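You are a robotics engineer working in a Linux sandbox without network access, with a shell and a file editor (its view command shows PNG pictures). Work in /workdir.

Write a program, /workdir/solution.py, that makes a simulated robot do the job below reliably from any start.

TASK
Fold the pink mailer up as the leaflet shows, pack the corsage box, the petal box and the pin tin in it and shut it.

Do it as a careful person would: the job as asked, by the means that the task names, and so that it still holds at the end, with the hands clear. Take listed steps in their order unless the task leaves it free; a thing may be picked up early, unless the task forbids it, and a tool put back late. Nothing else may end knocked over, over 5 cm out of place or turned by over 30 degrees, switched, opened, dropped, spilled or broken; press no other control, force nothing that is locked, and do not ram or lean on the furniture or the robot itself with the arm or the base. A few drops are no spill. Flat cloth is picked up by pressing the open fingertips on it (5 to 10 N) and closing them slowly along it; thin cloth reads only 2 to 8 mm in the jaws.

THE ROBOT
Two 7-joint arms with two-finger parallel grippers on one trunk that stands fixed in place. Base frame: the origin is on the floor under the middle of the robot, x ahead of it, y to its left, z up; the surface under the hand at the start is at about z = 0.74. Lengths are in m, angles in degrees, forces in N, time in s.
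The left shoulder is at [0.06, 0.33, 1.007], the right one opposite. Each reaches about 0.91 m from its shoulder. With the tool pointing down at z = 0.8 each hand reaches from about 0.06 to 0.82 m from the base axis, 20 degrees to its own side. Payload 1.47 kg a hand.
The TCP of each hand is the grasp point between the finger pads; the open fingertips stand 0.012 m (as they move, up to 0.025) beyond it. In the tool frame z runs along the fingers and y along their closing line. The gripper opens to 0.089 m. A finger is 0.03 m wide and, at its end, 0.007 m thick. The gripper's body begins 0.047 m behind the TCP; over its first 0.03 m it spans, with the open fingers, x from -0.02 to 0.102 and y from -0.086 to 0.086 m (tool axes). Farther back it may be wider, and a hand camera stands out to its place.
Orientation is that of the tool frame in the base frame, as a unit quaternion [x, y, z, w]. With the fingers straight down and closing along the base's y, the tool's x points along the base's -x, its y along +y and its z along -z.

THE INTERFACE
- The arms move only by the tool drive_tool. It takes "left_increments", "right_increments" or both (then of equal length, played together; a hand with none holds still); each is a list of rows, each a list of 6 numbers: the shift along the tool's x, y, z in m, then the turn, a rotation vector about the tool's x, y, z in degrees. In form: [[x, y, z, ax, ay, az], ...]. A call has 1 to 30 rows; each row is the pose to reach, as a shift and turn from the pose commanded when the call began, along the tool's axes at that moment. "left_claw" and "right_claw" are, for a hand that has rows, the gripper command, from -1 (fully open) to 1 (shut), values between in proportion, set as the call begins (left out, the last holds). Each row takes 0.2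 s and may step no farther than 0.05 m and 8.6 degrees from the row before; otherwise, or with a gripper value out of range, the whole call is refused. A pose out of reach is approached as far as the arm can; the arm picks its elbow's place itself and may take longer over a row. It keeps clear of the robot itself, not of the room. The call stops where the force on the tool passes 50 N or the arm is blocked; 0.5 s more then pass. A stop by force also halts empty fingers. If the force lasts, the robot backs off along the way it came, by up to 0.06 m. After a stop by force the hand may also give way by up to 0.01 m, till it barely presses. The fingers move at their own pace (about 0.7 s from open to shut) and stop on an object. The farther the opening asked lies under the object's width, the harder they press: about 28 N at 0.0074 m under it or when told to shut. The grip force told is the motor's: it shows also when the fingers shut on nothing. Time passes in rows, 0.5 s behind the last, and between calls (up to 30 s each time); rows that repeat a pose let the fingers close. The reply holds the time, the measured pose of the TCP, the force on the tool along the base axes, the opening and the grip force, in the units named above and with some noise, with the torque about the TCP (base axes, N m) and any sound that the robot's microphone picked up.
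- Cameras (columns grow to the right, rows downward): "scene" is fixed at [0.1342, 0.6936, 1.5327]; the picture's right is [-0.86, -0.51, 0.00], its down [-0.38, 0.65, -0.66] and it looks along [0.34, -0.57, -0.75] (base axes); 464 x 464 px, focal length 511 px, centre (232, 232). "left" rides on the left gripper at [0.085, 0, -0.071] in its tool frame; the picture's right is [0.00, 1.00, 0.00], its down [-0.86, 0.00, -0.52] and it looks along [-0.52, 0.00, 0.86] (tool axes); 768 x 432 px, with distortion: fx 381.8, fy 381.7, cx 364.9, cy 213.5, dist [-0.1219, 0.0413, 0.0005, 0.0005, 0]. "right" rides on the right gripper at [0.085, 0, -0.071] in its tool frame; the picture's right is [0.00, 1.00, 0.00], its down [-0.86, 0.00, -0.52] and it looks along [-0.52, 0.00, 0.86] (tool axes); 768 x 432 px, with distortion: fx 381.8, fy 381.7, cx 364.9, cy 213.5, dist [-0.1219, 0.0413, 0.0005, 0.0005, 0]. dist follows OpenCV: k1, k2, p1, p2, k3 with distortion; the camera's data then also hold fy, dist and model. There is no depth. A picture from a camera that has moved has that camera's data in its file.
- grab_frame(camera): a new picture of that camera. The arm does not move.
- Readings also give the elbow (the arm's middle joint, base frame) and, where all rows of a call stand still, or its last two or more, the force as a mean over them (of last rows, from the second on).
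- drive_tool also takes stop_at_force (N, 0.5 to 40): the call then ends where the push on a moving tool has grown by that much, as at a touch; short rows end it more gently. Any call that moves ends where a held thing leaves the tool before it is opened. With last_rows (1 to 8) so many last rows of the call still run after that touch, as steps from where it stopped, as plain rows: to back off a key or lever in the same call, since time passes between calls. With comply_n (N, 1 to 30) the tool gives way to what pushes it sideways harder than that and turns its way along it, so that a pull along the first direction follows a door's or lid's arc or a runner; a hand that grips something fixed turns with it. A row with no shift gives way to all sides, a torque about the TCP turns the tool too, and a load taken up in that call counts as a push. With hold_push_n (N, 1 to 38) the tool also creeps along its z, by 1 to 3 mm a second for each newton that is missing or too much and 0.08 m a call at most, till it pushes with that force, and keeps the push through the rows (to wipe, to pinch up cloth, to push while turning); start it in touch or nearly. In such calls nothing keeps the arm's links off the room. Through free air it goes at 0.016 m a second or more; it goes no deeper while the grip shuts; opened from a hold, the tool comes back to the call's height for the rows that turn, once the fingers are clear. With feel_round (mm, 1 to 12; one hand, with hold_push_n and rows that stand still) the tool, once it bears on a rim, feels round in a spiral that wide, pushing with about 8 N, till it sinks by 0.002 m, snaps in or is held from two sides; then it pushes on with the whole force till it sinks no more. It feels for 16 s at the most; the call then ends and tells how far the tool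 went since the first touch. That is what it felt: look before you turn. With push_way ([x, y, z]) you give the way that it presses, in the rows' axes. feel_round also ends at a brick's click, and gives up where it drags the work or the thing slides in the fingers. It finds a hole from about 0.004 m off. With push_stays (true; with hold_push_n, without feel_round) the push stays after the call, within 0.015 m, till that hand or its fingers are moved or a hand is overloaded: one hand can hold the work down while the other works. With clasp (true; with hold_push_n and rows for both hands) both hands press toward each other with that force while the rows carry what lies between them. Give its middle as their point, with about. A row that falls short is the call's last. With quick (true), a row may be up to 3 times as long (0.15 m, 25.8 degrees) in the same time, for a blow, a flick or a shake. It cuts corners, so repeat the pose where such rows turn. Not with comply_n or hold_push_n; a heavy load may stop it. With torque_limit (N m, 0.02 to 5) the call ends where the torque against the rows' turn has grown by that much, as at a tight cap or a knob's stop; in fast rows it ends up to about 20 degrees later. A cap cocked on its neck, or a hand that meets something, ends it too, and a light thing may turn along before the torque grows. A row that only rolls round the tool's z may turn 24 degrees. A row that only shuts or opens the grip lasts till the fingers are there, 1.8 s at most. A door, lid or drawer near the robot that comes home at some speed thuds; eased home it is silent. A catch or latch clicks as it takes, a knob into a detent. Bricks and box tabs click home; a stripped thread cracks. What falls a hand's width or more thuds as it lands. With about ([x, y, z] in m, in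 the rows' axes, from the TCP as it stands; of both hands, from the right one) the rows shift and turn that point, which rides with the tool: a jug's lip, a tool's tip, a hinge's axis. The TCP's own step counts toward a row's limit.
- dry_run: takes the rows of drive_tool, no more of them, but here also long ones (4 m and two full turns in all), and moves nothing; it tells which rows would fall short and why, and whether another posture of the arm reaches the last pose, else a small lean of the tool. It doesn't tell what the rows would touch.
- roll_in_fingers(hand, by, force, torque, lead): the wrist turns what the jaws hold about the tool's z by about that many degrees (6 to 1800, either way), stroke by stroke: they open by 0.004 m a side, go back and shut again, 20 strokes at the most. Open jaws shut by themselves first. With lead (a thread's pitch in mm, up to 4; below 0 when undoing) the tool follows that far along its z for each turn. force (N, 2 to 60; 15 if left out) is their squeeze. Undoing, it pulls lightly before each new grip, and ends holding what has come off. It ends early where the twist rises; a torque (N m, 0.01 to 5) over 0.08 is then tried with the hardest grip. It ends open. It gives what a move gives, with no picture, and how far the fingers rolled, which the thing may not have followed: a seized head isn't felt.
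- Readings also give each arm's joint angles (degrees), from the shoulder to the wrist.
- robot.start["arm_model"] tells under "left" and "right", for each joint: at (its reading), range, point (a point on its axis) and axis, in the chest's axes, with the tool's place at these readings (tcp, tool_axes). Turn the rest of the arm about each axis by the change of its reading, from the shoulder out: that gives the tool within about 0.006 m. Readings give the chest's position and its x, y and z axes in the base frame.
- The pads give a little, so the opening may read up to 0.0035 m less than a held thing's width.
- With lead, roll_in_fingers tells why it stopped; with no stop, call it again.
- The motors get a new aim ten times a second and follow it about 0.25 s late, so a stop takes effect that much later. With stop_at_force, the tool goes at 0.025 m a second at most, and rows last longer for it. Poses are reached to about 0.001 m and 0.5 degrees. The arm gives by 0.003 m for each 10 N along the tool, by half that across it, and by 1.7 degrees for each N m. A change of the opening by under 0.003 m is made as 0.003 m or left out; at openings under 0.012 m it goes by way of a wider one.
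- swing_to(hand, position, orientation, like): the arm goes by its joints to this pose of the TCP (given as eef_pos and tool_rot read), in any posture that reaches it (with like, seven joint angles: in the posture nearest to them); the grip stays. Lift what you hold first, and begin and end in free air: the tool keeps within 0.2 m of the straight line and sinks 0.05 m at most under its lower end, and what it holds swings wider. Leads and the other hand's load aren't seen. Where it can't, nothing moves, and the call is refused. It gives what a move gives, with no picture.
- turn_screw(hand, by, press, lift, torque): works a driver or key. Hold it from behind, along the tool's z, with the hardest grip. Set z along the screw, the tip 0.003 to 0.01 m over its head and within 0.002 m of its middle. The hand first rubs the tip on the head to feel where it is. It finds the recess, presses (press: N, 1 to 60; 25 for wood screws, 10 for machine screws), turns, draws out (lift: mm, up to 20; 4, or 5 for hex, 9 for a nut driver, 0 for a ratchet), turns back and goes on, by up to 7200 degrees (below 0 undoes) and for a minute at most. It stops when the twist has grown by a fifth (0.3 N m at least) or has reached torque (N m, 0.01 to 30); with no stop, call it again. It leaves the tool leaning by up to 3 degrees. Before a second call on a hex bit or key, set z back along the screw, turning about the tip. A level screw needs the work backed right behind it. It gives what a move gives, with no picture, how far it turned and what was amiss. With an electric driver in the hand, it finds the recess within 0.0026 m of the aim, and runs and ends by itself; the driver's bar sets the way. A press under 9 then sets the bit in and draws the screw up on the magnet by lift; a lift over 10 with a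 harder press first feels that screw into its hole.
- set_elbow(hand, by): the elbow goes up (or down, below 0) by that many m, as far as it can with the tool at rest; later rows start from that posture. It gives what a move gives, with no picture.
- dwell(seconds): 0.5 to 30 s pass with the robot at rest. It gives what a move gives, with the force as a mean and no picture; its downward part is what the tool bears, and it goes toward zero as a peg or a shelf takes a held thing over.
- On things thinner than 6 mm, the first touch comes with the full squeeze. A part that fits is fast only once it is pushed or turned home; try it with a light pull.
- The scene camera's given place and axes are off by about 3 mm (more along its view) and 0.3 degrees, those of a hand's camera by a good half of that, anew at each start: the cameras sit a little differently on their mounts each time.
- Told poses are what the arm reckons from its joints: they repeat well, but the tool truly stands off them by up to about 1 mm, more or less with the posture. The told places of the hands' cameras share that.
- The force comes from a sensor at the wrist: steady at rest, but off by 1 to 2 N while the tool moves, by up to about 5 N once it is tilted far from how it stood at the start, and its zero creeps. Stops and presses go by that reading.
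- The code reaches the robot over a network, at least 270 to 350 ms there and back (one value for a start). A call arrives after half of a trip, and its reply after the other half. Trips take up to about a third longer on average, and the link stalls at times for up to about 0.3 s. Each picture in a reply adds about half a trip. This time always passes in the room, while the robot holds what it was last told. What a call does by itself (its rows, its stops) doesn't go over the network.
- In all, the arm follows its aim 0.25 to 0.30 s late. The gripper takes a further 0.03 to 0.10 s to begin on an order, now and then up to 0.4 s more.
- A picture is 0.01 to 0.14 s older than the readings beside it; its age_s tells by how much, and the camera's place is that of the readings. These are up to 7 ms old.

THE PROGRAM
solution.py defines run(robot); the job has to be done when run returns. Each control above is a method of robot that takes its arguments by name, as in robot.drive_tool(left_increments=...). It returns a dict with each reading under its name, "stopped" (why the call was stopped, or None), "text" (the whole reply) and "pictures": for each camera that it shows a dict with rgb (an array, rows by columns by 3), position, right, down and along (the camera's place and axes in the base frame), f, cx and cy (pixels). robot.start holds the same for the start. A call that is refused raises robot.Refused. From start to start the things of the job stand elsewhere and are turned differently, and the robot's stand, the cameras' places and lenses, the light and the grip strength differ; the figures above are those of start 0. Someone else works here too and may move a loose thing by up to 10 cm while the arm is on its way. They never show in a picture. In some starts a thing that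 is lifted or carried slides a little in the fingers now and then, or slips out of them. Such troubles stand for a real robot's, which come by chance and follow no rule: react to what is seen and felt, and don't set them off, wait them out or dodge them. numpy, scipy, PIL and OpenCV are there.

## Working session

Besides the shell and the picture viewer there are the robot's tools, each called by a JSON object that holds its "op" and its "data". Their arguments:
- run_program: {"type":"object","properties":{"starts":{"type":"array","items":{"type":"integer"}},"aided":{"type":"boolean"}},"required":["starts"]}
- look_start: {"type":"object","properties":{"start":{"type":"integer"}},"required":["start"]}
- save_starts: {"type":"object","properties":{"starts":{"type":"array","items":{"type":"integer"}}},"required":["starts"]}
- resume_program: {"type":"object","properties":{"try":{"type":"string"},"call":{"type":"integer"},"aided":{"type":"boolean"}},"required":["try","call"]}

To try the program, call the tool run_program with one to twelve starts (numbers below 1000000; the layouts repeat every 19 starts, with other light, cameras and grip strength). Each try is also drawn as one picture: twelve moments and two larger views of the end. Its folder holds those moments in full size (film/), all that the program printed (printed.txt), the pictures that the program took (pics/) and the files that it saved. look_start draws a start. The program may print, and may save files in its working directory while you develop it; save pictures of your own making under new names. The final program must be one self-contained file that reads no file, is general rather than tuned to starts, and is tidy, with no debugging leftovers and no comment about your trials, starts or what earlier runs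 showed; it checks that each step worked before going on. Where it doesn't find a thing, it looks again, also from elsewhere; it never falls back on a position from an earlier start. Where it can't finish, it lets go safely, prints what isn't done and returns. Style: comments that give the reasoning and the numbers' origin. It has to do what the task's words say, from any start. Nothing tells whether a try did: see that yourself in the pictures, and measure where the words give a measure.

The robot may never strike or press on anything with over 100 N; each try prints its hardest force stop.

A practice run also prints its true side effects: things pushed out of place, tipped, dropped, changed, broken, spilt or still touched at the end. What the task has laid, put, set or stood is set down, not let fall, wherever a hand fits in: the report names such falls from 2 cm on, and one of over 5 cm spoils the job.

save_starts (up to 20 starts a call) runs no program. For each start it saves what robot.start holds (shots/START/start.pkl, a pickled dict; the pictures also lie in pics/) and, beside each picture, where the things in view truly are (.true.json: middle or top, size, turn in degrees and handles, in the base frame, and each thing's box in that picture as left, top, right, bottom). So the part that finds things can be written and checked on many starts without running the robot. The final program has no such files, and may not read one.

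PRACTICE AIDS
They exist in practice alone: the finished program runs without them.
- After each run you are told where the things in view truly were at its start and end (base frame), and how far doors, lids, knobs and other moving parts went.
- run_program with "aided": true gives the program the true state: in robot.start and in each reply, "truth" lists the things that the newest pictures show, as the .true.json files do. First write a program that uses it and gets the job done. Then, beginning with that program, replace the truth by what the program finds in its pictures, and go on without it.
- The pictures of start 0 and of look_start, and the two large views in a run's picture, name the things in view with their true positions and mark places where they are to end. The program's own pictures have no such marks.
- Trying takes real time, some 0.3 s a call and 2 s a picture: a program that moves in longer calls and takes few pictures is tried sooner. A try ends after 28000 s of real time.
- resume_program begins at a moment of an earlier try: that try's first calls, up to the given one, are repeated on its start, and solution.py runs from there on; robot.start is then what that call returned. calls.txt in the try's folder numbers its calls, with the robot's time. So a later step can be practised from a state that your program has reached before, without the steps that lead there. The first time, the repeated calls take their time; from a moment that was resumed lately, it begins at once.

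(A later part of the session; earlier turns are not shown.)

View /tmp/m.png

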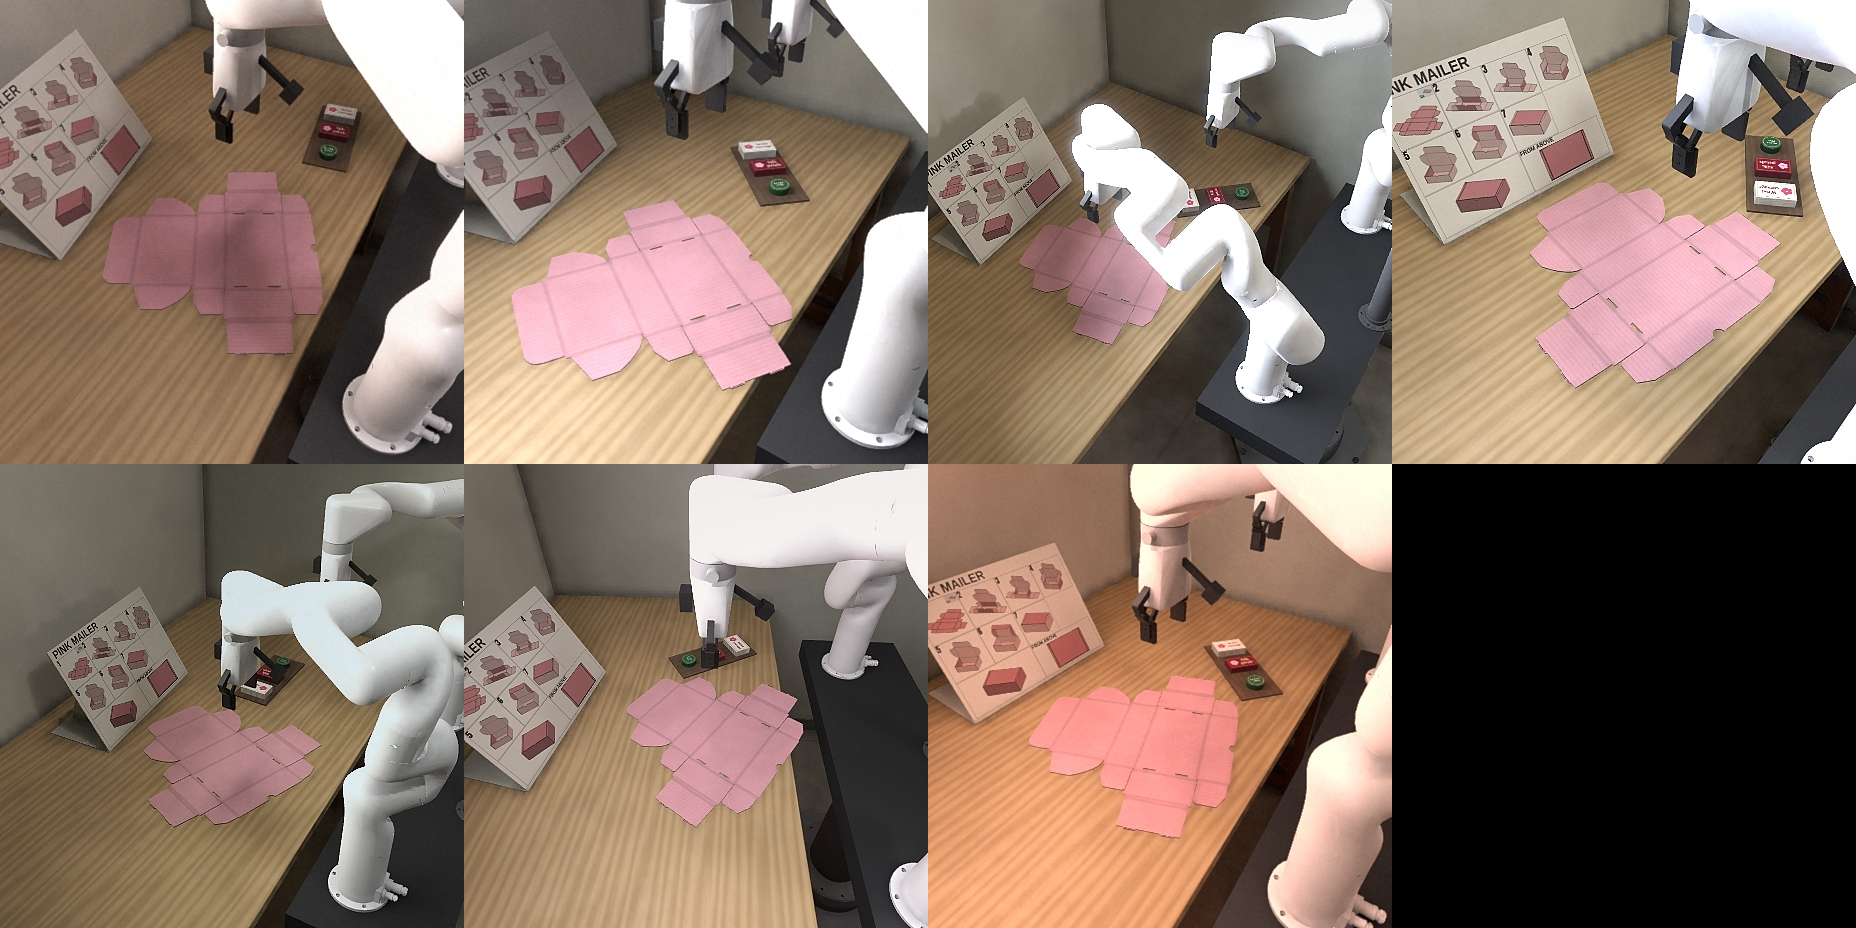

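```bash
mkdir -p /workdir/dev; cd /workdir; cat > dev/base.py <<'EOF'
import math
import numpy as np
import cv2
from scipy.spatial.transform import Rotation as Rot

DOWN = np.array([[-1., 0, 0], [0, 1, 0], [0, 0, -1]])
def rx(a): return Rot.from_euler('x', a, degrees=True).as_matrix()
def ry(a): return Rot.from_euler('y', a, degrees=True).as_matrix()
def rz(a): return Rot.from_euler('z', a, degrees=True).as_matrix()
def V(*a): return np.array(a, float)

class Rig:
    def __init__(self, robot):
        self.r = robot
        self.last = robot.start
        self.cmd = {h: self.pose(h) for h in ('left', 'right')}
    def pose(self, h):
        return (np.array(self.last[h + '_eef_pos'], float), Rot.from_quat(self.last[h + '_tool_rot']).as_matrix())
    def force(self, h): return np.array(self.last[h + '_force'], float)
    def play(self, paths, claws=None, **kw):
        """paths: hand -> list of (p,R), one per row."""
        n = max(len(v) for v in paths.values())
        paths = {h: list(v) + [v[-1]] * (n - len(v)) for h, v in paths.items()}
        for i in range(0, n, 30):
            args = dict(kw)
            for h, v in paths.items():
                p0, R0 = self.cmd[h]
                args[h + '_increments'] = [[float(x) for x in np.r_[R0.T @ (p - p0), Rot.from_matrix(R0.T @ R).as_rotvec(degrees=True)]] for p, R in v[i:i + 30]]
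                if claws and h in claws: args[h + '_claw'] = float(claws[h])
            self.last = self.r.drive_tool(**args)
            for h, v in paths.items():
                self.cmd[h] = v[i:i + 30][-1]
            if self.last['stopped']:
                print('stopped:', self.last['stopped'])
                for h in paths: self.cmd[h] = self.pose(h)
                break
        return self.last
    def line(self, a, b, step=0.04, turn=8.0, n=None):
        w = Rot.from_matrix(a[1].T @ b[1]).as_rotvec()
        if n is None:
            n = max(1, math.ceil(np.linalg.norm(b[0] - a[0]) / step), math.ceil(np.degrees(np.linalg.norm(w)) / turn))
        return [(a[0] + (b[0] - a[0]) * k / n, a[1] @ Rot.from_rotvec(w * k / n).as_matrix()) for k in range(1, n + 1)]
    def route(self, h, pts, step=0.04, turn=8.0):
        out = []; a = self.cmd[h]
        for b in pts:
            out += self.line(a, b, step, turn); a = b
        return out
    def go(self, h, *pts, step=0.04, turn=8.0, claw=None, **kw):
        return self.play({h: self.route(h, pts, step, turn)}, None if claw is None else {h: claw}, **kw)
EOF
cat > dev/e1.py <<'EOF'
def run(robot):
    g = Rig(robot)
    g.go('right', (V(0.4,-0.4,1.05), DOWN))
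    print(g.last['text']); print(g.last.keys()); print(g.last['pictures'].keys())
    R = ry(-35) @ DOWN
    for p in [(0.62,0.03,1.04),(0.72,0.13,1.02),(0.72,0.0,1.02),(0.72,-0.1,1.02),(0.70,0.13,0.93),(0.70,-0.05,0.93)]:
        g.go('left', (V(*p), R))
        r = robot.grab_frame(camera='left')
    print(r['text']); print(r.keys())
    R = ry(31) @ DOWN
    for p in [(0.40,0.2,1.02),(0.35,0.33,0.86),(0.35,0.2,0.86),(0.37,0.05,0.86),(0.55,0.22,0.90)]:
        g.go('left', (V(*p), R))
        r = robot.grab_frame(camera='left')
    r = robot.grab_frame(camera='scene')
EOF
cat dev/base.py dev/e1.py > solution.py
```

```text
(no output)
```

{"op": "run_program", "data": {"starts": [0], "aided": true}}

```text
start 0: the program ran to its end; ended at 36 s after 24 calls; force stops 0; side effects: none; picture: runs/002_start0/film.png
truly, at the start (base frame, m): pink mailer middle [0.419, 0.2, 0.741], turned -79.0 degrees; corsage box middle [0.517, -0.177, 0.756], turned -90.0 degrees; pink mailer inside top [0.423, 0.201, 0.743], turned -79.0 degrees; petal box middle [0.432, -0.177, 0.755], turned -90.0 degrees; pin tin middle [0.347, -0.177, 0.754], turned -90.0 degrees; order board middle [0.432, -0.177, 0.743], turned -90.0 degrees; pink mailer front wall middle [0.328, 0.183, 0.741], turned to 0.0 degrees (shut 90.0, open 0.0); pink mailer back wall middle [0.511, 0.217, 0.741], turned to -0.0 degrees (shut 90.0, open 0.0); pink mailer left outer wall middle [0.394, 0.333, 0.741], turned to 0.0 degrees (shut 90.0, open 0.0); pink mailer left front ear middle [0.306, 0.309, 0.741], turned to -0.0 degrees (shut 90.0, open 0.0); pink mailer right outer wall middle [0.444, 0.067, 0.741], turned to 0.0 degrees (shut 90.0, open 0.0); pink mailer left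 back ear middle [0.486, 0.342, 0.741], turned to 0.0 degrees (shut 90.0, open 0.0); pink mailer left wall top middle [0.388, 0.367, 0.741], turned to 0.0 degrees (shut 90.0, open 0.0); pink mailer right front ear middle [0.352, 0.058, 0.741], turned to -0.0 degrees (shut 90.0, open 0.0); pink mailer right back ear middle [0.533, 0.092, 0.741], turned to 0.0 degrees (shut 90.0, open 0.0); pink mailer right wall top middle [0.45, 0.033, 0.741], turned to 0.0 degrees (shut 90.0, open 0.0)
truly, at the end (base frame, m): pink mailer middle [0.419, 0.2, 0.741], turned -79.0 degrees; corsage box middle [0.517, -0.177, 0.756], turned -90.0 degrees; pink mailer inside top [0.423, 0.201, 0.743], turned -79.0 degrees; petal box middle [0.432, -0.177, 0.755], turned -90.0 degrees; pin tin middle [0.347, -0.177, 0.754], turned -90.0 degrees; pink mailer back wall middle [0.511, 0.217, 0.741], turned to -0.0 degrees (shut 90.0, open 0.0); pink mailer lid middle [0.6, 0.234, 0.741], turned to 0.0 degrees (shut 90.0, open 0.0); pink mailer right lid wing middle [0.622, 0.12, 0.741], turned to 0.0 degrees (shut 90.0, open 0.0); pink mailer right back ear middle [0.533, 0.092, 0.741], turned to 0.0 degrees (shut 90.0, open 0.0); pink mailer left lid wing middle [0.58, 0.347, 0.741], turned to 0.0 degrees (shut 90.0, open 0.0); pink mailer left back ear middle [0.486, 0.342, 0.741], turned to 0.0 degrees (shut 90.0, open 0.0); pink mailer tuck flap middle [0.687, 0.25, 0.741], turned to -0.0 degrees (shut 90.0, open 0.0); pink mailer right outer wall middle [0.444, 0.067, 0.741], turned to 0.0 degrees (shut 90.0, open 0.0); pink mailer left outer wall middle [0.394, 0.333, 0.741], turned to 0.0 degrees (shut 90.0, open 0.0); pink mailer right wall top middle [0.45, 0.033, 0.741], turned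 to 0.0 degrees (shut 90.0, open 0.0); pink mailer left wall top middle [0.388, 0.367, 0.741], turned to 0.0 degrees (shut 90.0, open 0.0)
truly, parts that move: pink mailer front wall turns from 90 (shut) to 0 (open) degrees: 0 at the start, 0 to 0 on the way, 0 at the end; pink mailer back wall turns from 90 (shut) to 0 (open) degrees: -0 at the start, -0 to -0 on the way, -0 at the end; pink mailer left outer wall turns from 90 (shut) to 0 (open) degrees: 0 at the start, 0 to 0 on the way, 0 at the end; pink mailer left front ear turns from 90 (shut) to 0 (open) degrees: -0 at the start, -0 to -0 on the way, -0 at the end; pink mailer right outer wall turns from 90 (shut) to 0 (open) degrees: 0 at the start, 0 to 0 on the way, 0 at the end; pink mailer left back ear turns from 90 (shut) to 0 (open) degrees: 0 at the start, 0 to 0 on the way, 0 at the end; pink mailer left wall top turns from 90 (shut) to 0 (open) degrees: 0 at the start, 0 to 0 on the way, 0 at the end; pink mailer right front ear turns from 90 (shut) to 0 (open) degrees: -0 at the start, -0 to -0 on the way, -0 at the end
stopped: stopped in row 7 (right hand): the arm was blocked (forearm on something outside); the commanded pose is now the measured one
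time: 2.8
left_eef_pos: [0.4113, 0.2096, 1.0513]
left_tool_rot: [0.0, 1.0, 0.0, 0.0]
left_force: [0.0, -0.1, 0.2]
left_torque: [0.02, 0.0, 0.01]
left_opening: 0.0888
left_finger_force: 0.0
left_joint angles: [37.7, -21.9, -15.6, 123.8, -5.9, 77.4, -155.5]
left_elbow: [0.0191, 0.3791, 1.298]
right_eef_pos: [0.4596, -0.3424, 1.0312]
right_tool_rot: [-0.007, 1.0, -0.002, 0.007]
right_force: [-0.1, -0.3, -0.1]
right_torque: [0.04, -0.01, 0.0]
right_opening: 0.0888
right_finger_force: 0.0
right_joint angles: [-100.1, 44.2, 120.1, 120.1, -37.8, 86.2, -149.4]
right_elbow: [0.072, -0.5208, 1.235]
right joints allow a turn about the tool's z of: [350.0, -50.0]
the right forearm leant on something, up to 24 N
chest position: [-0.0, 0.0, 1.0069]
chest axes: [[1.0, 0.0, 0.0], [0.0, 1.0, 0.0001], [0.0, -0.0001, 1.0]]
stops so far: 1
stopped in row 7 (right hand): the arm was blocked (forearm on something outside); the commanded pose is now the measured one
dict_keys(['stopped', 'text', 'time', 'left_eef_pos', 'left_tool_rot', 'left_force', 'left_torque', 'left_opening', 'left_finger_force', 'left_joint angles', 'left_elbow', 'right_eef_pos', 'right_tool_rot', 'right_force', 'right_torque', 'right_opening', 'right_finger_force', 'right_joint angles', 'right_elbow', "right joints allow a turn about the tool's z of", 'the right forearm leant on something, up to 24 N', 'chest position', 'chest axes', 'stops so far', 'stopped in row 7 (right hand)', 'truth', 'pictures'])
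dict_keys([])
taken
dict_keys(['stopped', 'text', 'taken', 'truth', 'pictures'])
```

```bash
cd /workdir; ls runs/*; ls runs/002_start0/*; cat runs/002_start0/calls.txt | cut -c1-250
```

```text
calls.txt
film
film.png
pics
printed.txt
solution.py
runs/002_start0/calls.txt
runs/002_start0/film.png
runs/002_start0/printed.txt
runs/002_start0/solution.py

runs/002_start0/film:
00_0s.png
01_5s.png
02_5s.png
03_10s.png
04_16s.png
05_23s.png
06_23s.png
07_29s.png
08_34s.png
09_35s.png
10_35s.png
11_36s.png

runs/002_start0/pics:
000_left.json
000_left.png
000_right.json
000_right.png
000_scene.json
000_scene.png
004_left.json
004_left.png
006_left.json
006_left.png
008_left.json
008_left.png
011_left.json
011_left.png
014_left.json
014_left.png
016_left.json
016_left.png
019_left.json
019_left.png
021_left.json
021_left.png
024_left.json
024_left.png
026_left.json
026_left.png
029_left.json
029_left.png
030_scene.json
030_scene.png
1 2.8 s drive_tool
2 5.1 s drive_tool
3 5.5 s grab_frame
4 7.6 s drive_tool
5 7.9 s grab_frame
6 9.8 s drive_tool
7 10.2 s grab_frame
8 12.7 s drive_tool
9 13.0 s grab_frame
10 16.3 s drive_tool
11 16.8 s grab_frame
12 19.7 s drive_tool
13 20.1 s grab_frame
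14 23.4 s drive_tool
15 23.8 s grab_frame
16 26.6 s drive_tool
17 26.9 s grab_frame
18 29.0 s drive_tool
19 29.4 s grab_frame
20 31.5 s drive_tool
21 31.9 s grab_frame
22 34.4 s drive_tool
23 34.8 s grab_frame
24 35.3 s grab_frame
```

View /workdir/runs/002_start0/film.png

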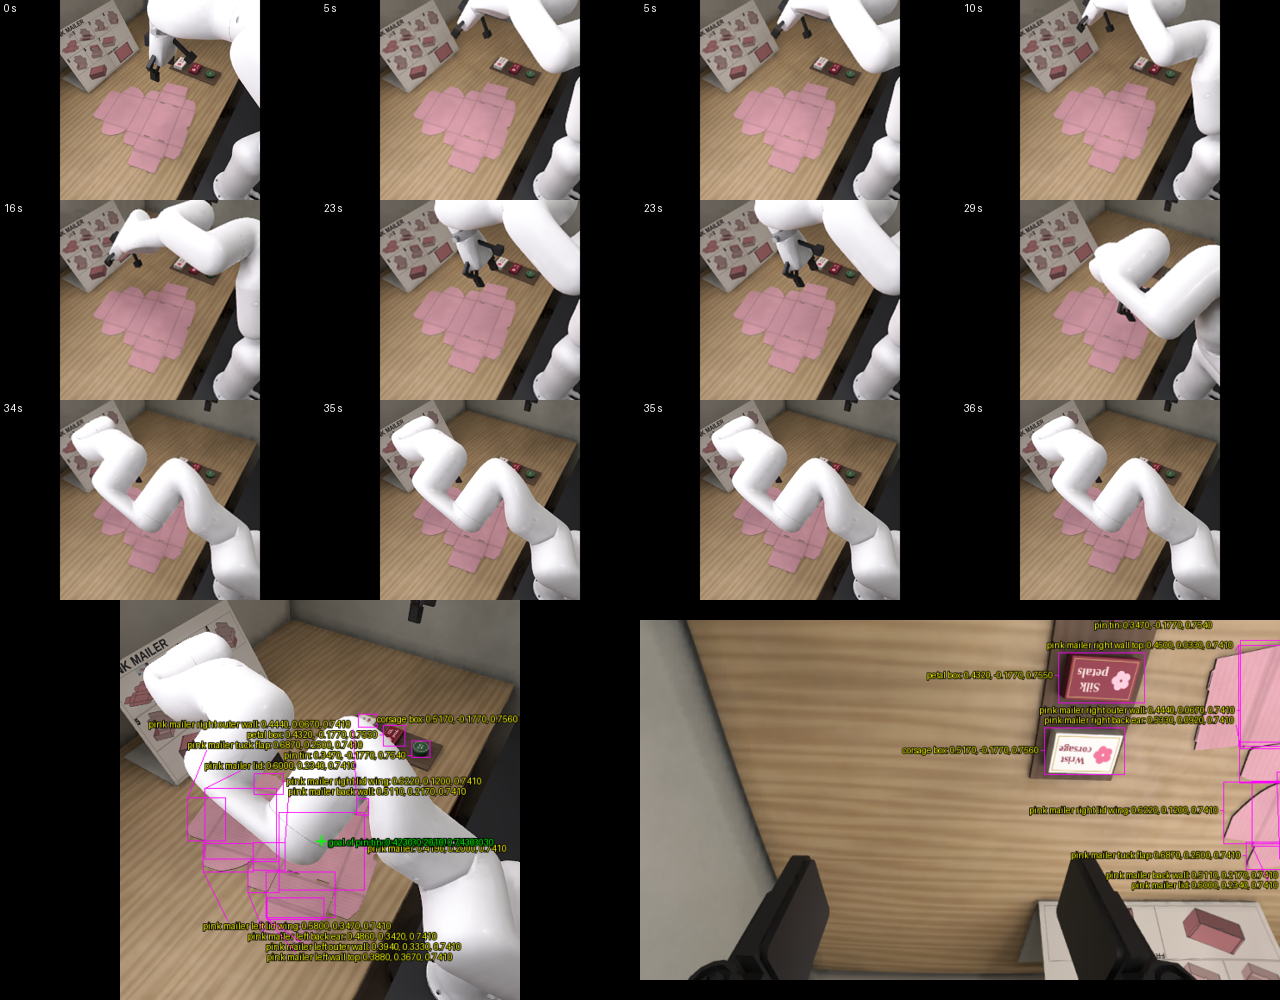

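```bash
cd /workdir/runs/002_start0/pics; python3 -c "
from PIL import Image
W=Image.new('RGB',(768*2,432*3))
for i,n in enumerate(['004','006','008','011','014','016']):
    W.paste(Image.open(n+'_left.png').rotate(180),(768*(i%2),432*(i//2)))
W.save('/tmp/m.png')
W=Image.new('RGB',(768*2,432*3))
for i,n in enumerate(['019','021','024','026','029']):
    W.paste(Image.open(n+'_left.png').rotate(180),(768*(i%2),432*(i//2)))
W.save('/tmp/m2.png')
"
```

```text
(no output)
```

View /tmp/m.png

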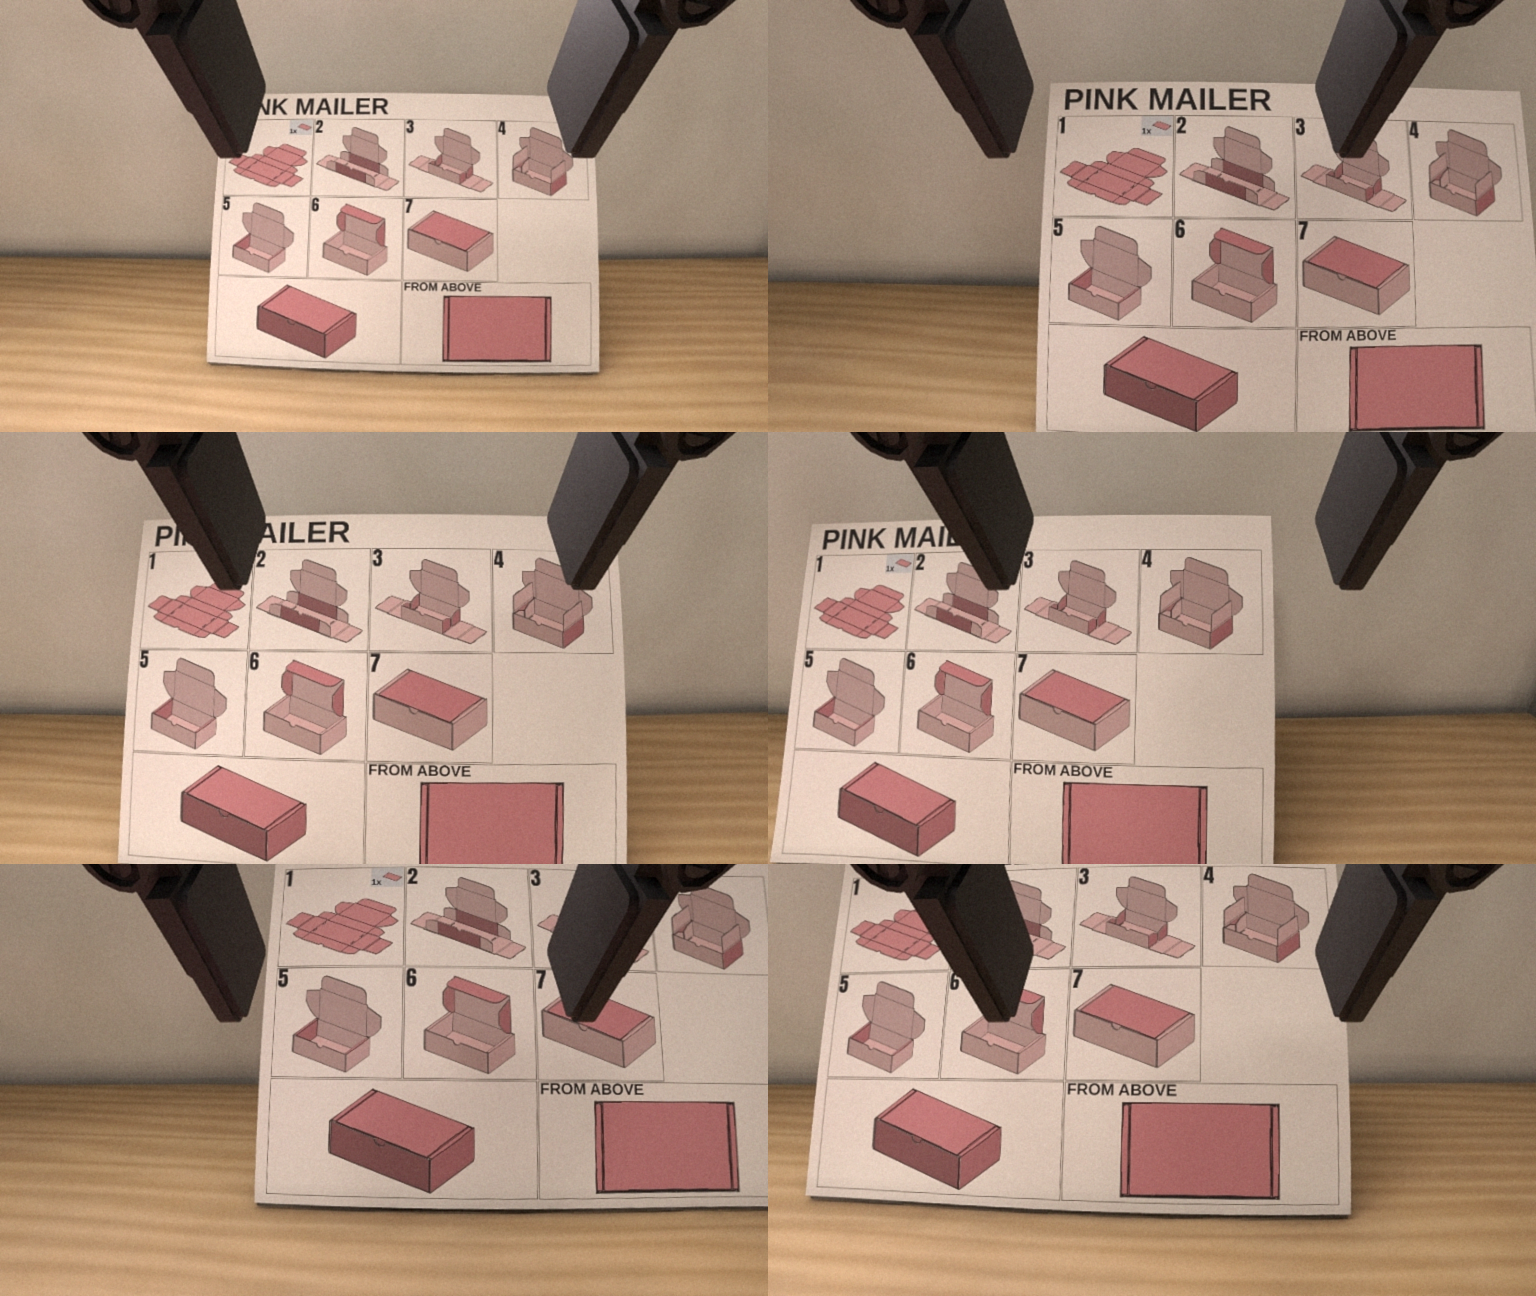

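View /tmp/m2.png

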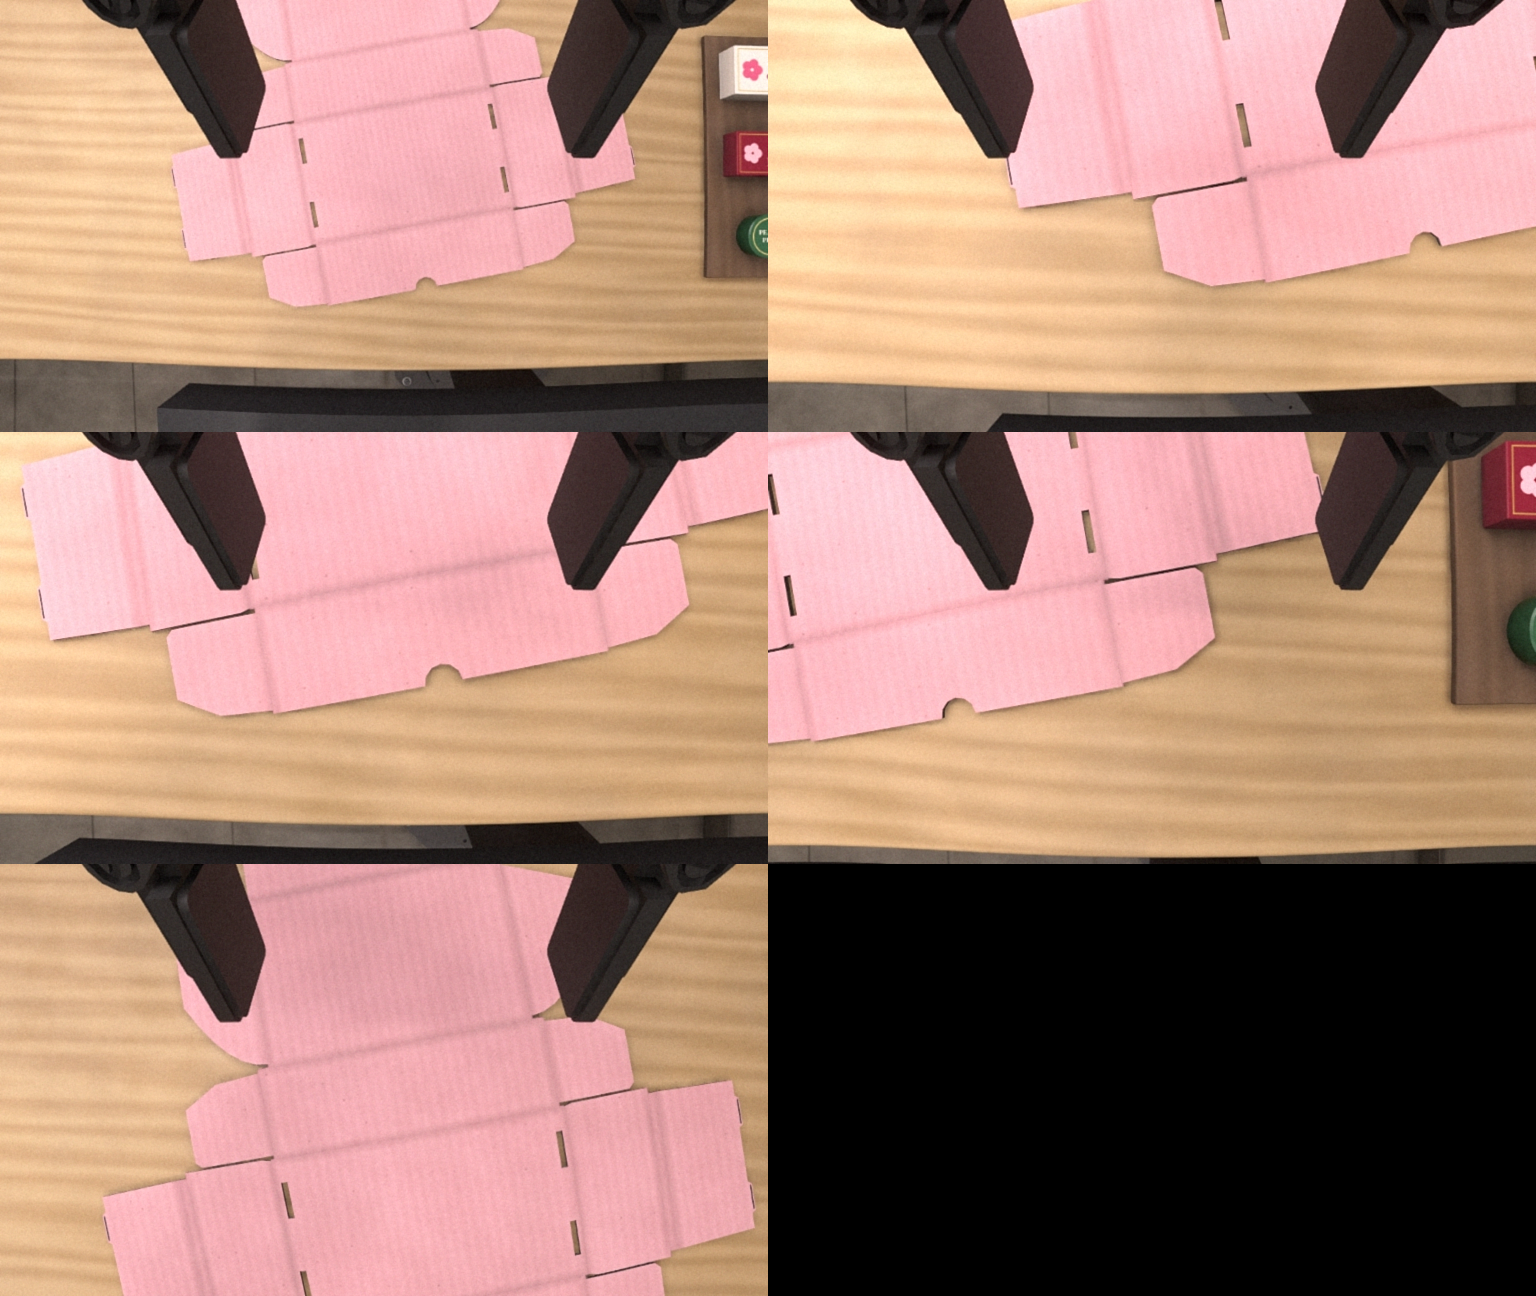

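```bash
cd /workdir; cat > dev/vis.py <<'EOF'
import json, numpy as np, cv2, glob, os
def load(path):
    c=json.load(open(path.replace('.png','.json')))
    c={k:(np.array(v) if isinstance(v,list) else v) for k,v in c.items()}
    c['rgb']=cv2.imread(path)[:,:,::-1].copy()
    return c
def project(c,P):
    d=np.asarray(P,float)-c['position']
    z=d@c['along']; x=d@c['right']/z; y=d@c['down']/z
    if 'dist' in c:
        k1,k2,p1,p2,k3=c['dist']; r2=x*x+y*y; f=1+k1*r2+k2*r2*r2+k3*r2**3
        x,y=x*f+2*p1*x*y+p2*(r2+2*x*x), y*f+p1*(r2+2*y*y)+2*p2*x*y
    return np.stack([c['cx']+c['f']*x,c['cy']+c.get('fy',c['f'])*y],-1)
def ray(c,uv):
    uv=np.asarray(uv,float).reshape(-1,1,2)
    K=np.array([[c['f'],0,c['cx']],[0,c.get('fy',c['f']),c['cy']],[0,0,1]])
    xy=cv2.undistortPoints(uv,K,np.array(c.get('dist',[0,0,0,0,0]),float)).reshape(-1,2)
    return xy[:,:1]*c['right']+xy[:,1:]*c['down']+c['along']
def onplane(c,uv,z):
    d=ray(c,uv); return c['position']+d*((z-c['position'][2])/d[:,2])[:,None]
def rect(c,o,eu,ev,w,h,res):
    u,v=np.meshgrid(np.arange(w),np.arange(h))
    P=o+(u[...,None]*eu+v[...,None]*ev)*res
    m=project(c,P).astype(np.float32)
    return cv2.remap(c['rgb'],m[...,0],m[...,1],cv2.INTER_CUBIC)
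EOF
python3 -c "
import sys; sys.path.insert(0,'dev')
from vis import *
from PIL import Image
P='runs/002_start0/pics/'
a=Image.open(P+'006_left.png').rotate(180).crop((280,110,768,330)).resize((1952,880),Image.LANCZOS)
b=Image.open(P+'016_left.png').rotate(180).crop((260,0,580,110)).resize((1920,660),Image.LANCZOS)
W=Image.new('RGB',(1952,1540)); W.paste(a,(0,0)); W.paste(b,(0,880)); W.save('/tmp/m.png')
a=np.radians(10.6); X=np.array([np.cos(a),np.sin(a),0]); Y=np.array([-np.sin(a),np.cos(a),0])
C=np.array([.4192,.2,.743])
ims=[]
for n in ['019','029']:
    c=load(P+n+'_left.png')
    im=rect(c,C+0.33*X+0.26*Y,-Y,-X,1040,940,0.0005)
    ims.append(im)
Image.fromarray(np.hstack(ims)).save('/tmp/m2.png')
"; cat runs/002_start0/printed.txt | head -5
```

```text
stopped: stopped in row 7 (right hand): the arm was blocked (forearm on something outside); the commanded pose is now the measured one
time: 2.8
left_eef_pos: [0.4113, 0.2096, 1.0513]
left_tool_rot: [0.0, 1.0, 0.0, 0.0]
left_force: [0.0, -0.1, 0.2]
```

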